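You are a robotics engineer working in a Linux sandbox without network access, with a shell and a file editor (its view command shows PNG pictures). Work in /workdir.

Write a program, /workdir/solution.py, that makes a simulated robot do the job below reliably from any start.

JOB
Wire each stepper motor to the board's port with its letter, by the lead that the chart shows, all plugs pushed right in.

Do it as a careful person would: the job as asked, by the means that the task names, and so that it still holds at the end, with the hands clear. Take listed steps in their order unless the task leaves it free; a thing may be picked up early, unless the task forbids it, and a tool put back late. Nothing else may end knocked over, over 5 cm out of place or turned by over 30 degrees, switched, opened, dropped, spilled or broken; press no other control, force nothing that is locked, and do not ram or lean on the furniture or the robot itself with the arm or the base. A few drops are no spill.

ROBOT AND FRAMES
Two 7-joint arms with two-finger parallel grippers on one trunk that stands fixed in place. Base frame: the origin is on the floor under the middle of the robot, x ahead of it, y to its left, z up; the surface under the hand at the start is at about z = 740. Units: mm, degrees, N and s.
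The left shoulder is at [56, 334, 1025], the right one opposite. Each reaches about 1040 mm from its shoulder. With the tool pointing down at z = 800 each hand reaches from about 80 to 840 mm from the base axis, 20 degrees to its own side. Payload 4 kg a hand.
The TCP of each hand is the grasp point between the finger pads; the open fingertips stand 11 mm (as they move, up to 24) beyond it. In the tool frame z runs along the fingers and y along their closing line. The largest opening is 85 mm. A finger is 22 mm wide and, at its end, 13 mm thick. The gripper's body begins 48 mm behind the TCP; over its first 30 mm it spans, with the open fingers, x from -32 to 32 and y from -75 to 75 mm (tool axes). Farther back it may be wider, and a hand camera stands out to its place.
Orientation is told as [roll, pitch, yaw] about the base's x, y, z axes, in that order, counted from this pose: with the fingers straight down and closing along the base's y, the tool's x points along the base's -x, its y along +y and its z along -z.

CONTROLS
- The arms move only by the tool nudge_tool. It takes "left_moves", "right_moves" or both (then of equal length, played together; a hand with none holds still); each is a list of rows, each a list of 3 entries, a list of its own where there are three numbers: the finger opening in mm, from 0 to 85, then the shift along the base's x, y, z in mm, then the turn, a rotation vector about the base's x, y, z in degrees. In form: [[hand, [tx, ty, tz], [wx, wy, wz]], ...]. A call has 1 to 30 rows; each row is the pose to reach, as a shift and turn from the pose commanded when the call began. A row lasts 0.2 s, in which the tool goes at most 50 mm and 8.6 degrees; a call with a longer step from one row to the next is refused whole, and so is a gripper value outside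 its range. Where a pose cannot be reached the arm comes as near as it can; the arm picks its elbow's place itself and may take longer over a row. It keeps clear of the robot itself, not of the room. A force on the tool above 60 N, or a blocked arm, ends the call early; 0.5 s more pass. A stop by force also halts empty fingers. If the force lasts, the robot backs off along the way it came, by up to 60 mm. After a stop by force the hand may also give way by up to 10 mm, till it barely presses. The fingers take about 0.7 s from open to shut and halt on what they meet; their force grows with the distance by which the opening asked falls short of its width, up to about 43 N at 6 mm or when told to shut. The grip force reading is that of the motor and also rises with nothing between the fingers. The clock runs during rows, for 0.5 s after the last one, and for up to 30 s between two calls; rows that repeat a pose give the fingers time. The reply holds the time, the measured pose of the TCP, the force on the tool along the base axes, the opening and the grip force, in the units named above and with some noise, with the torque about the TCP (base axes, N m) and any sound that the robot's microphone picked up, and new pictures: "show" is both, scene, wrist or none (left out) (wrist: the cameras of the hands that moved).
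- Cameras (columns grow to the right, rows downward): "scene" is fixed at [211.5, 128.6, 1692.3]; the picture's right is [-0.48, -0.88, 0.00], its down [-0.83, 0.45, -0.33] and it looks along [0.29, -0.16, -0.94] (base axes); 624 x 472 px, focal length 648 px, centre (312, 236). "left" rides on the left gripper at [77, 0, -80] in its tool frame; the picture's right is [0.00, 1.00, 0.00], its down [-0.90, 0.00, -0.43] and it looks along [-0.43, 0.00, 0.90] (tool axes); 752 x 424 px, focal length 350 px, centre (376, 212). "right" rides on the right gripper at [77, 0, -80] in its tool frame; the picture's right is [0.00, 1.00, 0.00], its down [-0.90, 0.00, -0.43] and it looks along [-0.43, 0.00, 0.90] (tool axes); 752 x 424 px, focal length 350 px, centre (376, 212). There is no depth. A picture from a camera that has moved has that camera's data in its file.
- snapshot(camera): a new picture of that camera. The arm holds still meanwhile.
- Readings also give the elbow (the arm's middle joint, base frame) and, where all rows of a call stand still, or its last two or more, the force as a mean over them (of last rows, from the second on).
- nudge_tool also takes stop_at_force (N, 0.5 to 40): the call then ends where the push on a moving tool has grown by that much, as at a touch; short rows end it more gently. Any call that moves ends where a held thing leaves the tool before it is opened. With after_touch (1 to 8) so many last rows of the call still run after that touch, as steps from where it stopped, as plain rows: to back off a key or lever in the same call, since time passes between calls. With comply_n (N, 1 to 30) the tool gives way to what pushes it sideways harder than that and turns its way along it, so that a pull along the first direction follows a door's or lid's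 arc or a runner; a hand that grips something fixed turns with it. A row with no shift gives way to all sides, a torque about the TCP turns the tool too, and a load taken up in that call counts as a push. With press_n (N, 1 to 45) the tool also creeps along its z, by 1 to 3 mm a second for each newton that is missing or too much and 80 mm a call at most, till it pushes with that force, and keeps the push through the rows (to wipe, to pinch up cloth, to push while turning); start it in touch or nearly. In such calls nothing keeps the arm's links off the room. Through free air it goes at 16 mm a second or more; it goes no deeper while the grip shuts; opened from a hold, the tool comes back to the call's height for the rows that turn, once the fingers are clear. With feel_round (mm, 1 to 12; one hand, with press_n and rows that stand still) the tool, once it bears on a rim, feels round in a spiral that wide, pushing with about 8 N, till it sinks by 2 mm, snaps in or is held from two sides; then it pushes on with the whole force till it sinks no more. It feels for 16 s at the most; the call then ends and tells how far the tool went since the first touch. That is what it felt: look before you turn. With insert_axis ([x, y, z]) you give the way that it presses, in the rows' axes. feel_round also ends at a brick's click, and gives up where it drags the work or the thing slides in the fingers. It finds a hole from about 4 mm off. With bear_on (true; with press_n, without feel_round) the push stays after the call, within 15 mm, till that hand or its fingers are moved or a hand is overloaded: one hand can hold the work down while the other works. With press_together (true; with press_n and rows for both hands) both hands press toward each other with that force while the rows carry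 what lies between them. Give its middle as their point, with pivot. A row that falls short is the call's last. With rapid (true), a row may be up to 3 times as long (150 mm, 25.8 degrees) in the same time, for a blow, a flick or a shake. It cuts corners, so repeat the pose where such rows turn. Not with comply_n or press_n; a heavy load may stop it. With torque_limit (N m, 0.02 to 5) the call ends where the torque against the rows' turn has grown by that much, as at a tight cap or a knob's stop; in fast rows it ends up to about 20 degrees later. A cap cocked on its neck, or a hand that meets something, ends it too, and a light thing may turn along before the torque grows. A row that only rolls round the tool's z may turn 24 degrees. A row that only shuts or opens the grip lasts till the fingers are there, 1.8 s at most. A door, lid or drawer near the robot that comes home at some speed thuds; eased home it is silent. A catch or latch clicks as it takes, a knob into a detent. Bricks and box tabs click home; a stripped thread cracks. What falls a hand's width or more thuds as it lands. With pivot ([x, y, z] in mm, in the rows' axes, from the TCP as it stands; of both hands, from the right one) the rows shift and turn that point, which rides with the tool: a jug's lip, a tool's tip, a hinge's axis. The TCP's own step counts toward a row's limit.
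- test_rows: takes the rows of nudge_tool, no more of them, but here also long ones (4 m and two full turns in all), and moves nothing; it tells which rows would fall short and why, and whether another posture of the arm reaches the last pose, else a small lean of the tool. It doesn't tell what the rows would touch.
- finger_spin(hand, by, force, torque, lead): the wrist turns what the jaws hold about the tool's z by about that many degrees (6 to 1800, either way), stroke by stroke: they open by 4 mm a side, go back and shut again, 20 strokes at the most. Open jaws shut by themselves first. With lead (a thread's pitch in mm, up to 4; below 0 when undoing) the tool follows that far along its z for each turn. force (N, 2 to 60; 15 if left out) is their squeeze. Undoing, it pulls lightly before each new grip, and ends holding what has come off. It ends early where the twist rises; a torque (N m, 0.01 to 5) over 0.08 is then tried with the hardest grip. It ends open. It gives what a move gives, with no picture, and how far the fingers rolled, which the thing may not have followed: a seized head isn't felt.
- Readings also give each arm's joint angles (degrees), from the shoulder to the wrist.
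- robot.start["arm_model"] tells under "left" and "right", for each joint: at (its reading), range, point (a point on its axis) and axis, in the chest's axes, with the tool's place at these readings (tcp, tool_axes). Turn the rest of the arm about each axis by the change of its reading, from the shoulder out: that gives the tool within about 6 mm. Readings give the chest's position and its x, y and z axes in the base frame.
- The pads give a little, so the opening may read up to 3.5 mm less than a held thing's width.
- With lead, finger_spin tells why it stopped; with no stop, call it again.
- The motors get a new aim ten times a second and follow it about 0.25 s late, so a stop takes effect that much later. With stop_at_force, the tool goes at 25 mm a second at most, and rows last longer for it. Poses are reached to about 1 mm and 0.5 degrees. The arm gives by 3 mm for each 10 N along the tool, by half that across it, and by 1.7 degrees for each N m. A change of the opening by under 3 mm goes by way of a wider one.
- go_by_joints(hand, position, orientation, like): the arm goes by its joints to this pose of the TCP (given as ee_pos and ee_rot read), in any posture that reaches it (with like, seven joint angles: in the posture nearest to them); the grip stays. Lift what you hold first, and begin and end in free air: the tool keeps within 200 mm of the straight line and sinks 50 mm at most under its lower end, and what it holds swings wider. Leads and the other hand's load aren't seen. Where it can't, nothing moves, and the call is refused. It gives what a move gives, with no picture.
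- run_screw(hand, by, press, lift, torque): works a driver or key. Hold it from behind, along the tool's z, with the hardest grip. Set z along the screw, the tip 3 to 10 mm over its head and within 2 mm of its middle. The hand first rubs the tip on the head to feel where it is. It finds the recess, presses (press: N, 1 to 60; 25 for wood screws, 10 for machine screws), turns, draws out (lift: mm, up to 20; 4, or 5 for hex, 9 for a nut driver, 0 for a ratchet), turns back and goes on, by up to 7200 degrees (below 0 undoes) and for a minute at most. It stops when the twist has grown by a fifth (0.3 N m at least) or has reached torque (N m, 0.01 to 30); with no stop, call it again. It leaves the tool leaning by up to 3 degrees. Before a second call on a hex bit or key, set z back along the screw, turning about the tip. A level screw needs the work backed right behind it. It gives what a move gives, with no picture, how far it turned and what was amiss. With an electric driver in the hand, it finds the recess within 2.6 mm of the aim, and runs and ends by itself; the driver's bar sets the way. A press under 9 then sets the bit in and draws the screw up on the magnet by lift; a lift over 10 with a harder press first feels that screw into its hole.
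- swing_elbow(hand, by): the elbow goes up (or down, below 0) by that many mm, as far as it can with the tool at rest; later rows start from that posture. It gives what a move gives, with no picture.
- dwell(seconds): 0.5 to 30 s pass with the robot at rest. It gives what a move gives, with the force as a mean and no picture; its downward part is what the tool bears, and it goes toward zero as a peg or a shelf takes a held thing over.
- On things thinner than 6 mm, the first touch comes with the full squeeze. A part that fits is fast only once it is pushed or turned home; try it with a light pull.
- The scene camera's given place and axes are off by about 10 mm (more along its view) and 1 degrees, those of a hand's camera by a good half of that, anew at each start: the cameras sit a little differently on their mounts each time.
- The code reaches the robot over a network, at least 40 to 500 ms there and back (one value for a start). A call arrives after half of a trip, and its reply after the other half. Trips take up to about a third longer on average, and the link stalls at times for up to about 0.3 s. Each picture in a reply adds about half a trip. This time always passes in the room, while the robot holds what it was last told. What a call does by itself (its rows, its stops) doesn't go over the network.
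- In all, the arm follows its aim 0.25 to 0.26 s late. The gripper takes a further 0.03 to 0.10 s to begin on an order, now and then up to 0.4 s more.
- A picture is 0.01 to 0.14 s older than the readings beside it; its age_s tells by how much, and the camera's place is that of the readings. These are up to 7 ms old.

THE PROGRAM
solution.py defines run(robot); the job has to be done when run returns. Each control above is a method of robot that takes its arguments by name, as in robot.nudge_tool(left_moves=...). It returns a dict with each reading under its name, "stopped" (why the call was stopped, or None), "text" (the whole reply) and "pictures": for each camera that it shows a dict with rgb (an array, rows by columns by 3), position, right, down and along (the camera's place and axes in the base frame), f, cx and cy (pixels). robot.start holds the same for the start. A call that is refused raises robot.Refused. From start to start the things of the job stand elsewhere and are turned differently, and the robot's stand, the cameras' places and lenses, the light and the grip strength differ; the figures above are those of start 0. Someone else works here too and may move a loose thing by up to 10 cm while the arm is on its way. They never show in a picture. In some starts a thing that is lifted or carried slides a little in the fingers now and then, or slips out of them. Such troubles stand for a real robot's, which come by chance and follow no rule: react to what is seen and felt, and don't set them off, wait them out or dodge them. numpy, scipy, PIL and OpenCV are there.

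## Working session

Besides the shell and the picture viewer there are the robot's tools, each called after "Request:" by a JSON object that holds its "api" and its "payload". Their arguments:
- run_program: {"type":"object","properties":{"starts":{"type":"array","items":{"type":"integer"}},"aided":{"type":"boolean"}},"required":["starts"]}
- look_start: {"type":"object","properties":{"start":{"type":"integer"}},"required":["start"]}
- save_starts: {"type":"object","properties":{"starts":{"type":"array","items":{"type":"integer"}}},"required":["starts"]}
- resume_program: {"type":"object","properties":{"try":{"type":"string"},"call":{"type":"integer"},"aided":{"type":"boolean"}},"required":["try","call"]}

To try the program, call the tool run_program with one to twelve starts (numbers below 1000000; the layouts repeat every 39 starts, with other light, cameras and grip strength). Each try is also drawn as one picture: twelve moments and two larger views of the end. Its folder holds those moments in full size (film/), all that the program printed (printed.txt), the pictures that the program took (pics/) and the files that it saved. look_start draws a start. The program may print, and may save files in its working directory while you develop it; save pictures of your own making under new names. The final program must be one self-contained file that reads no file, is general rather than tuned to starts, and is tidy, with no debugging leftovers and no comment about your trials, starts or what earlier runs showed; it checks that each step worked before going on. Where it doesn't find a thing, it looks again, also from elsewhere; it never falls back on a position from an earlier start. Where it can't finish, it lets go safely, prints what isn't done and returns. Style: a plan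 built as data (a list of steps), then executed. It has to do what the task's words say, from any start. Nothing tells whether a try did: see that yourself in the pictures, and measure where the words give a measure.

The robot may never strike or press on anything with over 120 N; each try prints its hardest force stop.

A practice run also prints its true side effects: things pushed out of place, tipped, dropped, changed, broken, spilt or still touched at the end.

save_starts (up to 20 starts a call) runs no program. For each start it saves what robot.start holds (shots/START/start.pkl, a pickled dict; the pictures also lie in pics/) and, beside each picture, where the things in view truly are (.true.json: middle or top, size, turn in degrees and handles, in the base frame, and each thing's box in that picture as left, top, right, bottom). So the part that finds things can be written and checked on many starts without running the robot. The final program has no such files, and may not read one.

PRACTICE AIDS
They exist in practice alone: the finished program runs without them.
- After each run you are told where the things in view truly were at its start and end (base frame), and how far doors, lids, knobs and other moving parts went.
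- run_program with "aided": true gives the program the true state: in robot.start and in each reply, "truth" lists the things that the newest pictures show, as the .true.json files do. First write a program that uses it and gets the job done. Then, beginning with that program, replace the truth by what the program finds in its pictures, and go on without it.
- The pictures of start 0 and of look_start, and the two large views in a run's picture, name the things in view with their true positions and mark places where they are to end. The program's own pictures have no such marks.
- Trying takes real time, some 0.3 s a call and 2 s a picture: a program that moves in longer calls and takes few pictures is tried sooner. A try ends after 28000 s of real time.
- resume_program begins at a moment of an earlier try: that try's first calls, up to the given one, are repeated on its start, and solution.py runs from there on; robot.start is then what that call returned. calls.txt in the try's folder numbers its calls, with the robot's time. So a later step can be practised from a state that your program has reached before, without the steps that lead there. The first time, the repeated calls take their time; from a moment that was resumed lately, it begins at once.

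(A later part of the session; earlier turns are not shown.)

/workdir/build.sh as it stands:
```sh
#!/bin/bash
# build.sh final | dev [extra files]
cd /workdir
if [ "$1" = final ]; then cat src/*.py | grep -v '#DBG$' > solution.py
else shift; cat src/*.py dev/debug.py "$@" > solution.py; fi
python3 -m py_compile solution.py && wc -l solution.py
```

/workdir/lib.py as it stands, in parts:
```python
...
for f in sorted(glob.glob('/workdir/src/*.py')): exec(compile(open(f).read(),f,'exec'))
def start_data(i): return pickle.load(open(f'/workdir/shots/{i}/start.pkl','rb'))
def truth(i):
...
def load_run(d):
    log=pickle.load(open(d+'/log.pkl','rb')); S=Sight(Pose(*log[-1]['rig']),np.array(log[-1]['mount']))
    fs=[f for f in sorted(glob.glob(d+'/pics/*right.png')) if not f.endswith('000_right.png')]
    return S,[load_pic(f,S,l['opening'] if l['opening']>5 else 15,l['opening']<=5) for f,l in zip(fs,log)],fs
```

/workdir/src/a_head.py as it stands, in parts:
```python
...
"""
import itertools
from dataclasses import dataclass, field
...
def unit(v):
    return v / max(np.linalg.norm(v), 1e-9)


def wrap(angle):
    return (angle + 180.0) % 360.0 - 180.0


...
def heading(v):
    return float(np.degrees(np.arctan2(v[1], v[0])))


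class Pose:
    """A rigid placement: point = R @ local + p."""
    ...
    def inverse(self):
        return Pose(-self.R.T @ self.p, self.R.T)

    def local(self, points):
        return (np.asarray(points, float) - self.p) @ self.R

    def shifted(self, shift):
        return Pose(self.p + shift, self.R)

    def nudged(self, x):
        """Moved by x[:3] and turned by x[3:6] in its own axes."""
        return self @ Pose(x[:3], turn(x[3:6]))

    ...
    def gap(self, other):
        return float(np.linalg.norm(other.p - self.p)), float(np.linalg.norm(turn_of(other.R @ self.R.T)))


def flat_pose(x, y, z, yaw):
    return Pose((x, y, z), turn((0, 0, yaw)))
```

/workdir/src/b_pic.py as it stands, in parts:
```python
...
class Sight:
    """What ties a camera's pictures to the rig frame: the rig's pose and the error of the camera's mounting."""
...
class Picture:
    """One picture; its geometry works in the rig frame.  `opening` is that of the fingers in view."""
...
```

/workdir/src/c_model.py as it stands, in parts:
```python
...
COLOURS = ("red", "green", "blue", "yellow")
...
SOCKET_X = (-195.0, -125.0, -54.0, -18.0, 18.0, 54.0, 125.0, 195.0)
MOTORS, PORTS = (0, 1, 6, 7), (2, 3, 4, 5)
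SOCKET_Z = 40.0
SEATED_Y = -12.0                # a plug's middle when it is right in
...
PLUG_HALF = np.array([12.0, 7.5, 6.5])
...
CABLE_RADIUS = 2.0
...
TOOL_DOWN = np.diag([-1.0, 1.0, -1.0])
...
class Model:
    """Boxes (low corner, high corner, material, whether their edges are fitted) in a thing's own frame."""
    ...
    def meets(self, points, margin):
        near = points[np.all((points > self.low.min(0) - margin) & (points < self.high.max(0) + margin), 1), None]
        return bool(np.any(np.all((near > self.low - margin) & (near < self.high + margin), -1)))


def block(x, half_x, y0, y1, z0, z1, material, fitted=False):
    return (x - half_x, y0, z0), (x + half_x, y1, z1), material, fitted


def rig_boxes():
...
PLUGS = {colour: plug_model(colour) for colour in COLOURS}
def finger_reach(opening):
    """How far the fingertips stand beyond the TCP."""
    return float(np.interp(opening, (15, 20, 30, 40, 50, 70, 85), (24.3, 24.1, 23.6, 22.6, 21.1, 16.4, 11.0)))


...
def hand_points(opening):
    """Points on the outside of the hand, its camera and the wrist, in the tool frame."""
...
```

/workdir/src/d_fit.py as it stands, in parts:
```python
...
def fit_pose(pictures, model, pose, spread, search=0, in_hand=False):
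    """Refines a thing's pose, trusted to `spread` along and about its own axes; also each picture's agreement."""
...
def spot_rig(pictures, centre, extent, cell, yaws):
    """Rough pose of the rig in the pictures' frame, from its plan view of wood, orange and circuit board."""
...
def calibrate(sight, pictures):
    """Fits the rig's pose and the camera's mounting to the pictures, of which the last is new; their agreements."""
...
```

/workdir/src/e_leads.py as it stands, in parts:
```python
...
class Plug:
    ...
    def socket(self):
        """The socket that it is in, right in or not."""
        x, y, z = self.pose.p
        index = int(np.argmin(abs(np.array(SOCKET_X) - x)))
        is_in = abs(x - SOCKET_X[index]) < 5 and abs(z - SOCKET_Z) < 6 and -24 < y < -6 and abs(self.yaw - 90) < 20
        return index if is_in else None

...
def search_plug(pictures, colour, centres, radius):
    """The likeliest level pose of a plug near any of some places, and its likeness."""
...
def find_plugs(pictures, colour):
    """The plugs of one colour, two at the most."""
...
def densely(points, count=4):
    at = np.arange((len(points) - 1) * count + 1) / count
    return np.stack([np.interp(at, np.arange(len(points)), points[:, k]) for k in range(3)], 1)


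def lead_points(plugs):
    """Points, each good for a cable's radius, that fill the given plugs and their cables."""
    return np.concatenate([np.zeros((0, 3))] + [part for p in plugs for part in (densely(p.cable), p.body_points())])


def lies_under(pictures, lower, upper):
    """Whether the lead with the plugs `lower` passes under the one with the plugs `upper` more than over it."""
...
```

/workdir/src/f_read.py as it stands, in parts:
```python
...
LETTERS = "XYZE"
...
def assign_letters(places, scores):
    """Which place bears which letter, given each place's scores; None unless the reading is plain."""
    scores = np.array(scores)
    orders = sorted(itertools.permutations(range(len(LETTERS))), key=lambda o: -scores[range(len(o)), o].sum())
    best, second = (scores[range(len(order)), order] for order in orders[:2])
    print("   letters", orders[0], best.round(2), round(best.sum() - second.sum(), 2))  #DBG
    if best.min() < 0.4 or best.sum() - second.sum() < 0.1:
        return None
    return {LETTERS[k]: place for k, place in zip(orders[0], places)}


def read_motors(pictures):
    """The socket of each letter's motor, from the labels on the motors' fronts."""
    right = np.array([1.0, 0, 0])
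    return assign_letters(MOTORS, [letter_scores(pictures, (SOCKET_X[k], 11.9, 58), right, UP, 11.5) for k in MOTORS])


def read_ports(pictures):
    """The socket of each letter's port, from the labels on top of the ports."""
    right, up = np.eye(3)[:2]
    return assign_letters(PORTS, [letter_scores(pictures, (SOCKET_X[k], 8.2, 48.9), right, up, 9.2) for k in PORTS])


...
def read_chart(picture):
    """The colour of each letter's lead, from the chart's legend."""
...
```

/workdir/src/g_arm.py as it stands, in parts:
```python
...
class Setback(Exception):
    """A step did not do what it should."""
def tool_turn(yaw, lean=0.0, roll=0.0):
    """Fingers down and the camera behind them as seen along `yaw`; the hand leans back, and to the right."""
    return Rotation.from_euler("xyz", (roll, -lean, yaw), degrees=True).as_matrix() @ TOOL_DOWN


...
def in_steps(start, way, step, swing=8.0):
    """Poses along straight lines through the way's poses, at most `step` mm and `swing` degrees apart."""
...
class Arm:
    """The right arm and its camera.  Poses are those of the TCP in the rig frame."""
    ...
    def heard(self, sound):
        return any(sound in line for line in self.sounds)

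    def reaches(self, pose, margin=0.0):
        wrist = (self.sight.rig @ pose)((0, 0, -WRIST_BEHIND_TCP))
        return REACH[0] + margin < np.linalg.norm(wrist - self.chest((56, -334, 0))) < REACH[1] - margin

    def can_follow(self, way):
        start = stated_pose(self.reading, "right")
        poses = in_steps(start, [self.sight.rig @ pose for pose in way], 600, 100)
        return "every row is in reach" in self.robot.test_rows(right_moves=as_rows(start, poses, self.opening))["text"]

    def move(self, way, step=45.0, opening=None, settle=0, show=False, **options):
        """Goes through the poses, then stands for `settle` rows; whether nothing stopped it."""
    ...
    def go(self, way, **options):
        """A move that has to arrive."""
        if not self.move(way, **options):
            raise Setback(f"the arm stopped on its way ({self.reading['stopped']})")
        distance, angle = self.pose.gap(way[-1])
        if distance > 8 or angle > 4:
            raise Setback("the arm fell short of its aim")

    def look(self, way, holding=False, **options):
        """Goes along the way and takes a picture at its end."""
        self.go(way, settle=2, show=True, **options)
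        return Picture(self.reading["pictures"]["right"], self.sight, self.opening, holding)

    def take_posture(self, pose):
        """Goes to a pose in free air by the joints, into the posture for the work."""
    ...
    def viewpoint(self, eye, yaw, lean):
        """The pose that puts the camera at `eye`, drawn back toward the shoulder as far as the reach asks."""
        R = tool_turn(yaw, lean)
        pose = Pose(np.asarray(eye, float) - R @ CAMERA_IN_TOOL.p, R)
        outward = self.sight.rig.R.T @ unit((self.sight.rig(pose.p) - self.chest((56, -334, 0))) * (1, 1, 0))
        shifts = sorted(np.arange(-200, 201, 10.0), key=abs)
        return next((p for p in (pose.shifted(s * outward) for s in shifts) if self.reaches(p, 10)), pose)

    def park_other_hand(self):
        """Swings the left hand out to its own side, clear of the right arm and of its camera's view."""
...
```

```bash
cd /workdir && sed -i 's/    print("   letters"/    trace("   letters"/' src/f_read.py && cat > src/h_grasp.py <<'EOF'
# ---------------------------------------------------------------- choosing grasps and ways

CARRY_Z = 62.0
HOVER = 42.0
STAND_OFF_Y = -34.0
KEEP_OUT = [((327, -135, -9), (700, 30, 22), "bench", False), ((360, -135, -9), (700, 30, 175), "bench", False)] \
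    + [((-700, 118 + 0.6 * z, -9), (700, 500, z + 45), "bench", False) for z in range(0, 270, 45)]


@dataclass
class Scene:
    """The leads as last seen."""
    pictures: list
    plugs: list

    def of(self, colour):
        return [plug for plug in self.plugs if plug.colour == colour]

    def in_socket(self, socket):
        return next((plug for plug in self.plugs if plug.socket == socket), None)

    @cached_property
    def fixed(self):
        """What the hand must not touch: the rig, the plugs in it, and the bench's space beside and behind it."""
        taken = [block(SOCKET_X[p.socket], 7.5, -38, 0, 33, 47, "black") for p in self.plugs if p.socket is not None]
        return Model([box[:3] + (False,) for box in rig_boxes()] + KEEP_OUT + taken)

    def around(self, plug):
        """Points of the leads, but for this plug and the stretch of cable behind it."""
        points = np.r_[lead_points([p for p in self.plugs if p is not plug]), densely(plug.cable[7:])]
        points[points[:, 2] < 5.0, 2] = CABLE_RADIUS
        return points


@dataclass
class Grasp:
    pose: Pose          # of the TCP as the fingers shut
    opening: float      # on the way down
    cost: float

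    def above(self, height):
        return self.pose.nudged((0, 0, -height, 0, 0, 0))


def pose_over(point, R, opening, floor):
    """The TCP with the tool's axis through the point and the fingertips' lowest corner at `floor`."""
    lowest = 11 * abs(R[2, 0]) + (opening / 2 + 9) * abs(R[2, 1])
    depth = (floor + lowest - point[2]) / R[2, 2]
    return Pose(point + (depth - finger_reach(15)) * R[:, 2], R)


def finger_room(pose, opening, points):
    """How far the points of leads stay outside the space that the fingers pass through."""
    q = pose.local(points)
    q = q[q[:, 2] < finger_reach(15) + CABLE_RADIUS + 0.3]
    beside = abs(q[:, 1]) - opening / 2 - np.interp(finger_reach(15) - q[:, 2], (0, 8), (9, 13))
    return float(np.maximum(abs(q[:, 0]) - 11, beside).min(initial=50.0)) - CABLE_RADIUS


def hand_clear(scene, poses, opening, margin=1.5):
    return not any(scene.fixed.meets(pose(hand_points(opening)), margin) for pose in poses)


def plug_grasps(arm, scene, plug, rolls=(0, -9, 9), backs=(3.5, 6.5), leans=(0, 8, 16, 24), yaws=(0,)):
    """Grasps across a plug's body that are in reach and keep clear of all else, the best first."""
    others, grasps = scene.around(plug), []
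    lowest = max(1.0, plug.pose.p[2] - 6.0)
    for yaw, lean, roll, back, floor, opening in itertools.product(yaws, leans, rolls, backs, {lowest, max(lowest, 4.8)}, (24, 20)):
        R = tool_turn(plug.yaw + yaw, lean, roll)
        pose = pose_over(plug.pose((-back, 0, 0)), R, opening, floor)
        depth = finger_reach(15) - pose.local(plug.pose.p)[2]
        room = finger_room(pose, opening, others)
        cost = abs(lean - 10) / 12 + abs(roll) / 5 + abs(back - 3.5) / 3 + (24 - opening) / 4 + abs(yaw) / 90 \
            + max(0, 2.5 - depth) / 2 + max(0, 4 - room)
        if room > 0.3 and depth > -4.0 and -68 < plug.yaw + yaw < 248:
            grasps.append(Grasp(pose, opening, cost))
    grasps.sort(key=lambda grasp: grasp.cost)
    return (g for g in grasps if arm.reaches(g.pose) and hand_clear(scene, [g.pose, g.above(HOVER)], g.opening))


def held_pose(plug, grasp_pose):
    """The plug's pose in the tool frame once the pads have squared it up between them."""
    pose = grasp_pose.inverse() @ plug.pose
    ahead = unit(pose.R[:, 0] * (1, 0, 1))
    across = np.array([0, -np.sign(ahead[0]), 0])
    return Pose(pose.p * (1, 0, 1), np.stack([ahead, across, np.cross(ahead, across)], 1))


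def before_socket(socket, grip, y, z=SOCKET_Z):
    """The TCP that holds the plug level and in line with a socket."""
    return flat_pose(SOCKET_X[socket], y, z, 90) @ grip.inverse()


def way_to_socket(start, grip, socket):
    """Up, out from the rig, over the other leads, and down to just before the socket."""
    _, y, z = start(grip.p)
    lifted = start.shifted((0, 0, CARRY_Z - z))
    return [lifted, lifted.shifted((0, min(0, -45 - y), 0)), before_socket(socket, grip, -66, CARRY_Z),
            before_socket(socket, grip, -46, 54), before_socket(socket, grip, STAND_OFF_Y)]


def grasps_for_socket(arm, scene, plug, socket):
    """The grasps from which the plug can go straight into the socket, each with the whole way."""
    if not plug.lies_flat:
        return
    for grasp in plug_grasps(arm, scene, plug):
        grip = held_pose(plug, grasp.pose)
        way = way_to_socket(grasp.pose, grip, socket) + [before_socket(socket, grip, SEATED_Y + 2)]
        if all(arm.reaches(pose) for pose in way) and hand_clear(scene, in_steps(way[0], way[1:3], 40, 20), 15):
            yield grasp, way


def plug_for(scene, colour, socket, other_socket):
    """The loose plug of a lead that is to go into a socket: the left one into the left socket."""
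    loose = sorted((p for p in scene.of(colour) if p.socket is None), key=lambda p: p.pose((20, 0, 0))[0])
    return (loose[0] if socket < other_socket else loose[-1]) if loose else None


EOF
cat > src/i_steps.py <<'EOF'
# ---------------------------------------------------------------- the steps

OVERVIEW = ((0, -140, 340), 90, 0)
RIG_VIEWS = (((0, -115, 250), 140, 0), ((-150, -110, 190), 90, 12), ((-50, -105, 250), 35, 0), ((140, -120, 190), 90, 15))
CHART_VIEWS = (((0, -80, 260), 90, 20), ((-70, -60, 280), 90, 16), ((70, -100, 240), 90, 24))
LEAD_VIEWS = (((-120, -205, 340), 90, -3), ((0, -275, 300), 90, 8), ((130, -205, 340), 90, -3))
SAFE_Z = 125.0


@dataclass
class Job:
    arm: Arm
    rig_pictures: list = field(default_factory=list)
    wiring: dict = field(default_factory=dict)      # socket: colour
    scene: Scene = None                             # None once anything may have been moved
    grip: Pose = None                               # of what the fingers hold, in the tool frame
    failures: Counter = field(default_factory=Counter)

    def partner(self, socket):
        return next(s for s, colour in self.wiring.items() if colour == self.wiring[socket] and s != socket)


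def park_left_hand(job):
    job.arm.park_other_hand()


def find_rig(job):
    """Finds the rig roughly in the first pictures, then fits it and the camera's mounting from several sides."""
    arm, sight = job.arm, job.arm.sight
    sight.rig, sight.mount = Sight().rig, np.zeros(6)
    pictures = [Picture(arm.robot.start["pictures"][name], sight) for name in ("left", "right")]
    score, rig = spot_rig(pictures, (600, 0), 950, 8.0, np.arange(-180, 0, 3.0))
    if score < 0.25:
        raise Setback("the rig is not in view")
    sight.rig = sight.rig @ rig
    overview = arm.viewpoint(*OVERVIEW)
    arm.take_posture(overview)
    pictures = [arm.look([overview], opening=85)]
    sight.rig = sight.rig @ spot_rig(pictures, (0, 0), 330, 3.0, np.arange(-5, 5.1, 1))[1]
    agreements = calibrate(sight, pictures)
    for view in RIG_VIEWS:
        if agreements[-1] < 0.5:
            break
        pictures.append(arm.look([arm.viewpoint(*view)]))
        agreements = calibrate(sight, pictures)
    trace("calibrated", np.round(agreements, 2), sight.rig.p.round(2), round(heading(sight.rig.R[:, 0]), 2), sight.mount.round(2))  #DBG
    if min(agreements) < 0.5:
        raise Setback("the rig's shape does not fit the pictures")
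    job.rig_pictures = pictures


def read_wiring(job):
    """Reads the chart and the letters on the motors and ports: which colour goes into which socket."""
    for view in CHART_VIEWS:
        job.rig_pictures.append(job.arm.look([job.arm.viewpoint(*view)], opening=85))
        colours, motors, ports = read_chart(job.rig_pictures[-1]), read_motors(job.rig_pictures), read_ports(job.rig_pictures)
        if colours and motors and ports:
            job.wiring = {sockets[letter]: colours[letter] for letter in LETTERS for sockets in (motors, ports)}
            return
    raise Setback("the chart or a label cannot be read")


def rise(arm):
    """The way straight up to where the hand passes over everything."""
    return [arm.pose.shifted((0, 0, max(0.0, SAFE_Z - arm.pose.p[2])))]


def survey(job):
    """The leads as they lie now, seen from three places."""
    if job.scene is None:
        arm = job.arm
        views = [arm.viewpoint(*view) for view in LEAD_VIEWS][::1 if arm.pose.p[0] < 0 else -1]
        pictures = [arm.look(rise(arm) + views[:1], opening=85)] + [arm.look([view]) for view in views[1:]]
        job.scene = Scene(pictures, [plug for colour in COLOURS for plug in find_plugs(pictures, colour)])
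        debug_scene(job)  #DBG
    return job.scene


def look_closer(job, scene, plug, grasp):
    """Hovers over the grasp and fits the plug anew; it has to lie where it was seen."""
    arm = job.arm
    picture = arm.look([grasp.above(HOVER + 60), grasp.above(HOVER)], opening=grasp.opening)
    level, likeness = search_plug([picture], plug.colour, plug.pose.p[None], 4.0)
    pose, agreements = fit_pose(scene.pictures + [picture], PLUGS[plug.colour], plug.pose, (2, 2, 2, 4, 4, 4))
    trace("closer", plug.colour, round(likeness, 2), np.round(level.gap(plug.pose), 1), np.round(agreements, 2), debug_pose(pose))  #DBG
    if likeness < 0.85 or agreements[-1] < 0.35:
        raise Setback(f"the {plug.colour} plug is no longer where it lay")
    if plug.lies_flat and pose.p[2] < 8.0 and abs(pose.R[2, 0]) < 0.1:
        pose = flat_pose(*pose.p[:2], PLUG_HALF[2], heading(pose.R[:, 0]))
    plug.pose = pose


def close_on(job, grasp, widths):
    """Goes down from the hover, feeling for anything in the way, and shuts the fingers on something that wide."""
    arm = job.arm
    arm.go([grasp.above(24)], opening=grasp.opening, step=20)
    arm.move([grasp.pose], step=5, stop_at_force=6)
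    if arm.pose.gap(grasp.pose)[0] > 4.5:
        raise Setback("the fingers met something on the way down")
    arm.move([arm.pose], opening=0, settle=2)
    if not widths[0] < arm.width < widths[1]:
        raise Setback(f"the fingers shut to {arm.width} mm")


def carry(job, way, step=25.0, **options):
    """A move with something in the fingers, which has to stay there."""
    width = job.arm.width
    arrived = job.arm.move(way, step=step, **options)
    if job.arm.width < 0.6 * width - 0.5:
        job.grip = None
        raise Setback("the lead slipped out of the fingers")
    if not arrived or job.arm.pose.gap(way[-1])[0] > 8:
        raise Setback(f"the arm stopped on its way ({job.arm.reading['stopped']})")


def check_grip(job, colour):
    """Fits the held plug in the newest picture, since it may have slid in the fingers."""
    arm = job.arm
    picture = Picture(arm.reading["pictures"]["right"], arm.sight, 15.0, True)
    pose, agreements = fit_pose([picture], PLUGS[colour], arm.pose @ job.grip, (1.5, 0.5, 0.7, 2, 3, 2), 12, True)
    grip = arm.pose.inverse() @ pose
    trace("in hand", debug_pose(job.grip.inverse() @ grip), np.round(agreements, 2), grip.p.round(1))  #DBG
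    if agreements[0] > 0.4:
        job.grip = grip


def push_home(job, socket):
    """From just before the socket: lines the plug up, pushes it in and listens for its snap."""
    arm = job.arm
    arm.sounds.clear()
    for y in (-28.0, -23.0):
        carry(job, [before_socket(socket, job.grip, y)], step=10)
    trace("lined up", debug_pose(arm.pose @ job.grip))  #DBG
    inward = arm.sight.rig.R[:, 1]
    arm.move([arm.pose.shifted((0, 22, 0))], step=3, stop_at_force=22)
    trace("pushed", debug_pose(arm.pose @ job.grip))  #DBG
    if not arm.heard("snap") and arm.pose(job.grip.p)[1] < SEATED_Y - 2:
        arm.move([arm.pose], settle=2, press_n=20, feel_round=4, insert_axis=inward.tolist())
        trace("felt", debug_pose(arm.pose @ job.grip))  #DBG
    if not arm.heard("snap") and arm.pose(job.grip.p)[1] < SEATED_Y - 2:
        arm.move([arm.pose.shifted((0, STAND_OFF_Y - arm.pose(job.grip.p)[1], 0))], step=10)
        raise Setback("the plug did not go in")


def let_go(job, opening=24):
    """Opens the fingers a little and draws them off along their length."""
    arm = job.arm
    job.grip = None
    arm.move([arm.pose], opening=opening, settle=1)
    arm.move([arm.pose.nudged((0, 0, -50, 0, 0, 0))], step=20)


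def connect(job, socket):
    """Picks up a plug of the socket's colour and pushes it right in."""
    arm, scene, colour = job.arm, survey(job), job.wiring[socket]
    plug = plug_for(scene, colour, socket, job.partner(socket))
    if plug is None:
        raise Setback(f"no loose {colour} plug is in view")
    options = itertools.islice(grasps_for_socket(arm, scene, plug, socket), 6)
    grasp = next((g for g, way in options if arm.can_follow([g.above(HOVER + 60), g.pose] + way)), None)
    if grasp is None:
        raise Setback(f"the {colour} plug cannot be taken where it lies")
    trace("grasp", colour, socket, debug_tool(grasp.pose), grasp.opening, round(grasp.cost, 2))  #DBG
    job.scene, relative = None, plug.pose.inverse() @ grasp.pose
    seen = plug.pose
    look_closer(job, scene, plug, grasp)
    shift = (plug.pose.p - seen.p) * (1, 1, 0)
    grasp.pose = Pose(grasp.pose.p + shift, grasp.pose.R)
    close_on(job, grasp, (13.9, 16.5))
    job.grip = held_pose(plug, arm.pose)
    carry(job, way_to_socket(arm.pose, job.grip, socket), settle=2, show=True)
    check_grip(job, colour)
    push_home(job, socket)
    let_go(job)


def recover(job):
    """After a setback: lays down what the fingers hold, away from the rig, and lifts the hand clear."""
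    arm, job.scene = job.arm, None
    if job.grip is not None:
        _, y, z = arm.pose(job.grip.p)
        out = arm.pose.shifted((0, min(0, -100 - y), 0))
        arm.move([out, out.shifted((0, 0, min(0, 22 - z)))], step=20)
        arm.move([arm.pose.shifted((0, 0, 7.5 - arm.pose(job.grip.p)[2]))], step=5, stop_at_force=4)
    if arm.pose.p[2] < SAFE_Z - 10:
        let_go(job, max(24, arm.opening))


def clear_hand(job):
    arm = job.arm
    arm.go(rise(arm) + [arm.viewpoint(*OVERVIEW)], opening=85)


EOF
cat > src/j_plan.py <<'EOF'
# ---------------------------------------------------------------- the plan

@dataclass
class Step:
    action: object
    arguments: tuple = ()


def is_done(scene, socket, colour):
    plug = scene.in_socket(socket)
    return plug is not None and plug.colour == colour and plug.pose.p[1] > SEATED_Y - 2.0


def wiring_plan(job):
    """The steps that are left, from the leads as they lie: lead by lead, those on top and near the rig first."""
    scene = survey(job)
    left = [socket for socket, colour in job.wiring.items() if not is_done(scene, socket, colour)]
    colours = {job.wiring[socket] for socket in left}

    def can_start(socket):
        plug = plug_for(scene, job.wiring[socket], socket, job.partner(socket))
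        return plug is not None and next(grasps_for_socket(job.arm, scene, plug, socket), None) is not None

    ready = {socket for socket in left if can_start(socket)}

    def rank(colour):
        sockets = [socket for socket in left if job.wiring[socket] == colour]
        covers = sum(lies_under(scene.pictures, scene.of(colour), scene.of(other)) for other in colours - {colour})
        depth = -np.mean([plug.cable[:, 1].mean() for plug in scene.of(colour)] or [-300])
        return sum(job.failures[s] for s in sockets) // 2, not ready.intersection(sockets), len(sockets), covers, depth

    ranks = {colour: rank(colour) for colour in colours}
    trace("ranks", ranks, ready)  #DBG
    left.sort(key=lambda s: (ranks[job.wiring[s]], job.wiring[s], s not in ready, s not in MOTORS))
    return [Step(connect, (socket,)) for socket in left]


def execute(job, plan):
    """Carries out the steps in their order, up to the first that fails; whether all worked."""
    for step in plan:
        trace("STEP", step.action.__name__, step.arguments)  #DBG
        try:
            step.action(job, *step.arguments)
        except (Setback, job.arm.robot.Refused) as setback:
            print(f"{step.action.__name__}{list(step.arguments) or ''}: {setback}")
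            trace("SETBACK", setback)  #DBG
            job.failures.update(step.arguments)
            recover(job)
            return False
    return True


def run(robot):
    job = Job(Arm(robot))
    if not execute(job, [Step(park_left_hand), Step(find_rig), Step(read_wiring)]):
        return
    for _ in range(5):
        plan = wiring_plan(job)
        if not plan:
            break
        execute(job, plan)
    print("left:", [step.arguments for step in plan])
    execute(job, [Step(clear_hand)])
EOF
sed -i 's/^import itertools$/import itertools\nfrom collections import Counter/' src/a_head.py
cat > dev/debug.py <<'EOF'


def trace(*a):
    with open("log.txt", "a") as f:
        print(*a, file=f)


def debug_pose(P):
    return P.p.round(1).tolist(), Rotation.from_matrix(P.R).as_euler("xyz", degrees=True).round(1).tolist()


def debug_tool(P):
    e = Rotation.from_matrix(P.R @ TOOL_DOWN).as_euler("xyz", degrees=True)
    return "%s y%.1f l%.1f r%.1f" % (P.p.round(1).tolist(), e[2], -e[1], e[0])


def debug_truth(arm):
    return sorted((t["name"][0], arm.sight.rig.local(t["centre"]).round(1).tolist(), round(wrap(t["yaw"] - heading(arm.sight.rig.R[:, 0])) + 90))
                  for t in arm.reading.get("truth", []) if "plug" in t["name"])


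def debug_scene(job):
    for p in job.scene.plugs:
        trace("   seen", p.colour, debug_pose(p.pose), round(p.score, 2), "socket %s" % p.socket if p.socket is not None else "")
    if "truth" in job.arm.reading:
        trace("   truth", debug_truth(job.arm))


def debug_call(arm):
    r = arm.reading; F = arm.sight.rig.R.T @ np.array(r.get("right_mean force", r["right_ft_force"]))
    extra = [x for x in r["text"].split("\n") if not x.startswith(("left_", "right_", "time", "chest", "truth", "stopped", "stops", "right joints allow", "left joints allow"))]
    shot = "right" in (r.get("pictures") or {})
    if shot:
        import pickle
        arm.log = getattr(arm, "log", []) + [dict(t=r["time"], opening=arm.opening, rig=(arm.sight.rig.p, arm.sight.rig.R), mount=arm.sight.mount,
                                                 tool=(arm.pose.p, arm.pose.R), truth=r.get("truth"))]
        pickle.dump(arm.log, open("log.pkl", "wb"))
    trace("      t%.1f" % r["time"], debug_tool(arm.pose), "F", F.round(1).tolist(), "o", r["right_opening"],
          "q", np.round(r["right_joint angles"]).astype(int).tolist(), "PIC%d" % (len(arm.log) - 1) if shot else "", (r["stopped"] or "")[:100], extra or "")
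    if shot and arm.opening < 5 and "truth" in r:
        trace("   truth", [t for t in debug_truth(arm) if np.linalg.norm(t[1] - arm.pose.p) < 45])
EOF
python3 - <<'EOF'
import re
s=open('/workdir/lib.py').read()
if 'debug.py' not in s:
    s=s.replace("def start_data","exec(open('/workdir/dev/debug.py').read()); trace=print\ndef start_data")
open('/workdir/lib.py','w').write(s)
EOF
cat > t4.py <<'EOF'
from lib import *
import sys
class FakeRobot:
    def __init__(s): s.start=start_data(0)
for d in sys.argv[1:]:
  S,P,fs=load_run(d)
  arm=Arm(FakeRobot()); arm.sight=S; job=Job(arm)
  V=P[6:9]; t=time.time()
  job.scene=Scene(V,[p for c in COLOURS for p in find_plugs(V,c)]); print(time.time()-t)
  job.wiring={0:'blue',1:'red',2:'red',3:'green',4:'blue',5:'yellow',6:'yellow',7:'green'}
  print([s.arguments for s in wiring_plan(job)],time.time()-t)
  for s in range(8):
      p=plug_for(job.scene,job.wiring[s],s,job.partner(s)); g=next(grasps_for_socket(arm,job.scene,p,s),None)
      print(s,p.colour,p.pose.p.round(),g and (debug_tool(g[0].pose),g[0].opening,round(g[0].cost,2)))
EOF
python3 t4.py runs/008_start28 runs/008_start18
```

```text
6.877332448959351
ranks {'red': (0, False, 2, np.int64(1), np.float64(119.63926102550755)), 'yellow': (0, False, 2, np.int64(0), np.float64(151.3979524418907)), 'green': (0, False, 2, np.int64(2), np.float64(197.2720786406527)), 'blue': (0, False, 2, 0, np.float64(78.58696462960427))} {0, 1, 2, 3, 4, 5, 6, 7}
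[(0,), (4,), (6,), (5,), (1,), (2,), (7,), (3,)] 7.232744455337524
0 blue [-83. -84.   7.] ('[-75.9, -80.1, 29.6] y-179.4 l8.0 r9.0', 24, np.float64(2.89))
1 red [-247. -108.    6.] ('[-240.8, -107.3, 26.6] y-168.8 l8.0 r0.0', 24, 0.17)
2 red [  85. -203.   11.] ('[80.1, -198.9, 30.9] y-42.1 l8.0 r-0.0', 24, 0.17)
3 green [-199. -207.    6.] ('[-192.9, -206.8, 26.6] y-177.4 l8.0 r0.0', 24, 0.17)
4 blue [282. -70.   8.] ('[276.0, -70.4, 27.4] y4.0 l8.0 r0.0', 24, 0.17)
5 yellow [ -52. -215.    6.] ('[-46.2, -211.1, 30.4] y-145.5 l8.0 r0.0', 24, np.float64(2.8))
6 yellow [ 294. -143.    7.] ('[287.6, -142.7, 26.8] y-3.6 l8.0 r0.0', 24, 0.17)
7 green [ 166. -189.    6.] ('[160.0, -189.0, 26.6] y2.9 l8.0 r0.0', 24, 0.17)
4.562546968460083
ranks {'red': (0, False, 2, 0, np.float64(166.1456515282773)), 'yellow': (0, True, 2, np.int64(1), np.float64(133.46319819397067)), 'green': (0, False, 2, np.int64(1), np.float64(146.33864742680203)), 'blue': (0, False, 2, np.int64(0), np.float64(135.09366582473058))} {0, 1, 2, 3, 7}
[(0,), (4,), (1,), (2,), (7,), (3,), (6,), (5,)] 4.763219118118286
0 blue [-176.  -84.    7.] ('[-170.2, -86.3, 26.6] y161.1 l8.0 r0.0', 24, 0.17)
1 red [-274. -143.    6.] ('[-267.5, -143.5, 26.6] y177.5 l8.0 r0.0', 24, 0.17)
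2 red [  81. -218.    7.] ('[75.4, -215.7, 26.6] y-21.5 l8.0 r0.0', 24, 0.17)
3 green [-106. -144.    7.] ('[-102.6, -143.8, 29.1] y179.2 l-0.0 r0.0', 24, np.float64(0.87))
4 blue [ 179. -152.   10.] None
5 yellow [-81. -90.   8.] None
6 yellow [ 275. -167.    9.] None
7 green [ 260. -146.    7.] ('[249.4, -141.7, 33.4] y-0.8 l8.0 r-9.0', 24, np.float64(9.7))
```

```bash
cd /workdir
./build.sh dev
```

```text
1190 solution.py
```

Request:
{"api": "run_program", "payload": {"starts": [1,14,28,0], "aided": true}}

```text
start 1: the program ran to its end; ended at 46 s after 10 calls; force stops 0; side effects: none; picture: runs/009_start1/film.png
truly, at the start (base frame, mm): green motor lead middle [485.0, -176.0, 743.0]; green plug middle [346.0, -57.0, 746.0], turned 49.0 degrees; green plug middle [623.0, -295.0, 746.0], turned -131.0 degrees; red motor lead middle [580.0, -100.0, 743.0]; red plug middle [458.0, 35.0, 746.0], turned 42.0 degrees; red plug middle [704.0, -235.0, 746.0], turned -138.0 degrees; yellow motor lead middle [479.0, -99.0, 743.0]; yellow plug middle [361.0, 40.0, 746.0], turned 40.0 degrees; yellow plug middle [596.0, -239.0, 746.0], turned -140.0 degrees; blue motor lead middle [510.0, -65.0, 743.0]; blue plug middle [384.0, 67.0, 746.0], turned 44.0 degrees; blue plug middle [636.0, -197.0, 746.0], turned -136.0 degrees; wiring chart middle [698.0, 190.0, 873.0], turned -48.0 degrees
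truly, at the end (base frame, mm): green motor lead middle [485.0, -176.0, 743.0]; green plug middle [346.0, -57.0, 746.0], turned 49.0 degrees; green plug middle [623.0, -295.0, 746.0], turned -131.0 degrees; red motor lead middle [580.0, -100.0, 743.0]; red plug middle [458.0, 35.0, 746.0], turned 42.0 degrees; red plug middle [704.0, -235.0, 746.0], turned -138.0 degrees; yellow motor lead middle [479.0, -99.0, 743.0]; yellow plug middle [361.0, 40.0, 746.0], turned 40.0 degrees; yellow plug middle [596.0, -239.0, 746.0], turned -140.0 degrees; blue motor lead middle [510.0, -65.0, 743.0]; blue plug middle [384.0, 67.0, 746.0], turned 44.0 degrees; blue plug middle [636.0, -197.0, 746.0], turned -136.0 degrees; wiring chart middle [698.0, 190.0, 873.0], turned -48.0 degrees; printed robot hand middle [818.0, -343.0, 818.0], turned -45.0 degrees
read_wiring: the chart or a label cannot be read

start 14: the program crashed; ended at 120 s after 41 calls; force stops 0; side effects: none; picture: runs/009_start14/film.png
truly, at the start (base frame, mm): green motor lead middle [315.0, -388.0, 743.0]; green plug middle [292.0, -207.0, 746.0], turned 7.0 degrees; green plug middle [336.0, -569.0, 746.0], turned -173.0 degrees; red motor lead middle [319.0, -265.0, 743.0]; red plug middle [301.0, -83.0, 746.0], turned 6.0 degrees; red plug middle [339.0, -446.0, 746.0], turned -174.0 degrees; yellow motor lead middle [367.0, -246.0, 743.0]; yellow plug middle [352.0, -64.0, 746.0], turned 4.0 degrees; yellow plug middle [380.0, -428.0, 746.0], turned -176.0 degrees; blue motor lead middle [426.0, -269.0, 743.0]; blue plug middle [414.0, -87.0, 746.0], turned 4.0 degrees; blue plug middle [440.0, -452.0, 746.0], turned -176.0 degrees; printed robot hand middle [436.0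, -671.0, 818.0], turned -90.0 degrees; little finger link middle [380.0, -833.0, 795.0], turned to 85.0 degrees (shut 0.0, open 95.0); printed little finger middle [398.0, -833.0, 780.0], turned -90.0 degrees; wiring chart middle [723.0, -341.0, 873.0], turned -95.0 degrees
truly, at the end (base frame, mm): green motor lead middle [315.0, -388.0, 743.0]; green plug middle [292.0, -207.0, 746.0], turned 7.0 degrees; green plug middle [336.0, -569.0, 746.0], turned -173.0 degrees; red motor lead middle [319.0, -265.0, 743.0]; red plug middle [301.0, -83.0, 746.0], turned 6.0 degrees; red plug middle [339.0, -446.0, 746.0], turned -174.0 degrees; yellow motor lead middle [367.0, -246.0, 743.0]; yellow plug middle [352.0, -64.0, 746.0], turned 4.0 degrees; yellow plug middle [380.0, -428.0, 746.0], turned -176.0 degrees; blue motor lead middle [400.0, -179.0, 765.0]; blue plug middle [481.0, -75.0, 780.0], turned -90.0 degrees; blue plug middle [481.0, -288.0, 780.0], turned -90.0 degrees; printed robot hand middle [436.0, -671.0, 818.0], turned -90.0 degrees; wiring chart middle [723.0, -341.0, 873.0], turned -95.0 degrees
truly, parts that move: little finger link turns from 0 (shut) to 95 (open) degrees: 85 at the start, 85 to 85 on the way, 85 at the end; little finger tip turns from 0 (shut) to 95 (open) degrees: 85 at the start, 85 to 85 on the way, 85 at the end
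Traceback (most recent call last):
  File "solution.py", line 1147, in run
    execute(job, plan)
    ~~~~~~~^^^^^^^^^^^
  File "solution.py", line 1129, in execute
    step.action(job, *step.arguments)
    ~~~~~~~~~~~^^^^^^^^^^^^^^^^^^^^^^
  File "solution.py", line 1059, in connect
    look_closer(job, scene, plug, grasp)
    ~~~~~~~~~~~^^^^^^^^^^^^^^^^^^^^^^^^^
  File "solution.py", line 976, in look_closer
    level, likeness = search_plug([picture], plug.colour, plug.pose.p[None], 4.0)
                      ~~~~~~~~~~~^^^^^^^^^^^^^^^^^^^^^^^^^^^^^^^^^^^^^^^^^^^^^^^^
  File "solution.py", line 492, in search_plug
    i, j = np.unravel_index(score.argmax(), score.shape)
                            ~~~~~~~~~~~~^^
ValueError: attempt to get argmax of an empty sequence

start 28: the program crashed; ended at 262 s after 99 calls; force stops 0; side effects: none; picture: runs/009_start28/film.png
truly, at the start (base frame, mm): green motor lead middle [424.0, 65.0, 743.0]; green plug middle [288.0, 187.0, 746.0], turned 48.0 degrees; green plug middle [559.0, -58.0, 746.0], turned -132.0 degrees; red motor lead middle [441.0, 157.0, 743.0]; red plug middle [324.0, 290.0, 746.0], turned 56.0 degrees; red plug middle [491.0, -11.0, 751.0], turned -178.0 degrees; yellow motor lead middle [548.0, 5.0, 744.0]; yellow plug middle [387.0, 77.0, 747.0], turned 79.0 degrees; yellow plug middle [682.0, -116.0, 746.0], turned -140.0 degrees; blue motor lead middle [591.0, 67.0, 743.0]; blue plug middle [458.0, 191.0, 746.0], turned 47.0 degrees; blue plug middle [726.0, -56.0, 746.0], turned -132.0 degrees; printed robot hand middle [818.0, -131.0, 818.0], turned -45.0 degrees; wiring chart middle [731.0, 377.0, 873.0], turned -43.0 degrees
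truly, at the end (base frame, mm): green motor lead middle [424.0, 65.0, 743.0]; green plug middle [288.0, 187.0, 746.0], turned 48.0 degrees; green plug middle [559.0, -58.0, 746.0], turned -132.0 degrees; red motor lead middle [432.0, 185.0, 762.0]; red plug middle [528.0, 222.0, 780.0], turned -45.0 degrees; yellow motor lead middle [566.0, 49.0, 762.0]; yellow plug middle [604.0, 146.0, 780.0], turned -45.0 degrees; yellow plug middle [655.0, 96.0, 780.0], turned -45.0 degrees; blue motor lead middle [445.0, 192.0, 762.0]; blue plug middle [428.0, 322.0, 780.0], turned -45.0 degrees; blue plug middle [579.0, 171.0, 780.0], turned -45.0 degrees; printed robot hand middle [818.0, -131.0, 818.0], turned -45.0 degrees; little finger tip middle [881.0, -299.0, 782.0], turned to 85.0 degrees (shut 0.0, open 95.0); little finger link middle [893.0, -285.0, 795.0], turned to 85.0 degrees (shut 0.0, open 95.0); printed little finger middle [905.0, -273.0, 780.0], turned -45.0 degrees
truly, parts that move: little finger link turns from 0 (shut) to 95 (open) degrees: 85 at the start, 85 to 85 on the way, 85 at the end; little finger tip turns from 0 (shut) to 95 (open) degrees: 85 at the start, 85 to 85 on the way, 85 at the end
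Traceback (most recent call last):
  File "solution.py", line 1147, in run
    execute(job, plan)
    ~~~~~~~^^^^^^^^^^^
  File "solution.py", line 1129, in execute
    step.action(job, *step.arguments)
    ~~~~~~~~~~~^^^^^^^^^^^^^^^^^^^^^^
  File "solution.py", line 1059, in connect
    look_closer(job, scene, plug, grasp)
    ~~~~~~~~~~~^^^^^^^^^^^^^^^^^^^^^^^^^
  File "solution.py", line 976, in look_closer
    level, likeness = search_plug([picture], plug.colour, plug.pose.p[None], 4.0)
                      ~~~~~~~~~~~^^^^^^^^^^^^^^^^^^^^^^^^^^^^^^^^^^^^^^^^^^^^^^^^
  File "solution.py", line 492, in search_plug
    i, j = np.unravel_index(score.argmax(), score.shape)
                            ~~~~~~~~~~~~^^
ValueError: attempt to get argmax of an empty sequence

start 0: the program ran to its end; ended at 359 s after 131 calls; force stops 0; side effects: none; picture: runs/009_start0/film.png
truly, at the start (base frame, mm): green motor lead middle [525.0, -69.0, 743.0]; green plug middle [421.0, 81.0, 746.0], turned 35.0 degrees; green plug middle [629.0, -219.0, 746.0], turned -145.0 degrees; red motor lead middle [574.0, -20.0, 743.0]; red plug middle [487.0, 140.0, 747.0], turned 30.0 degrees; red plug middle [659.0, -182.0, 746.0], turned -152.0 degrees; yellow motor lead middle [464.0, 40.0, 743.0]; yellow plug middle [338.0, 170.0, 746.0], turned 48.0 degrees; yellow plug middle [563.0, -112.0, 746.0], turned -154.0 degrees; blue motor lead middle [522.0, 89.0, 743.0]; blue plug middle [400.0, 224.0, 746.0], turned 42.0 degrees; blue plug middle [645.0, -46.0, 746.0], turned -138.0 degrees; wiring chart middle [746.0, 278.0, 873.0], turned -48.0 degrees
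truly, at the end (base frame, mm): green motor lead middle [573.0, -8.0, 766.0]; green plug middle [553.0, 126.0, 780.0], turned -45.0 degrees; green plug middle [704.0, -24.0, 780.0], turned -46.0 degrees; red motor lead middle [432.0, 114.0, 762.0]; red plug middle [477.0, 202.0, 780.0], turned -45.0 degrees; red plug middle [528.0, 152.0, 780.0], turned -45.0 degrees; yellow motor lead middle [562.0, -18.0, 761.0]; yellow plug middle [604.0, 75.0, 780.0], turned -45.0 degrees; yellow plug middle [655.0, 25.0, 780.0], turned -45.0 degrees; blue motor lead middle [445.0, 121.0, 762.0]; blue plug middle [428.0, 251.0, 780.0], turned -45.0 degrees; blue plug middle [579.0, 101.0, 780.0], turned -45.0 degrees; wiring chart middle [746.0, 278.0, 873.0], turned -48.0 degrees
truly, parts that move: little finger link turns from 0 (shut) to 95 (open) degrees: 85 at the start, 85 to 85 on the way, 85 at the end; little finger tip turns from 0 (shut) to 95 (open) degrees: 85 at the start, 85 to 85 on the way, 85 at the end
connect[2]: the red plug cannot be taken where it lies
connect[3]: the green plug cannot be taken where it lies
left: []
```

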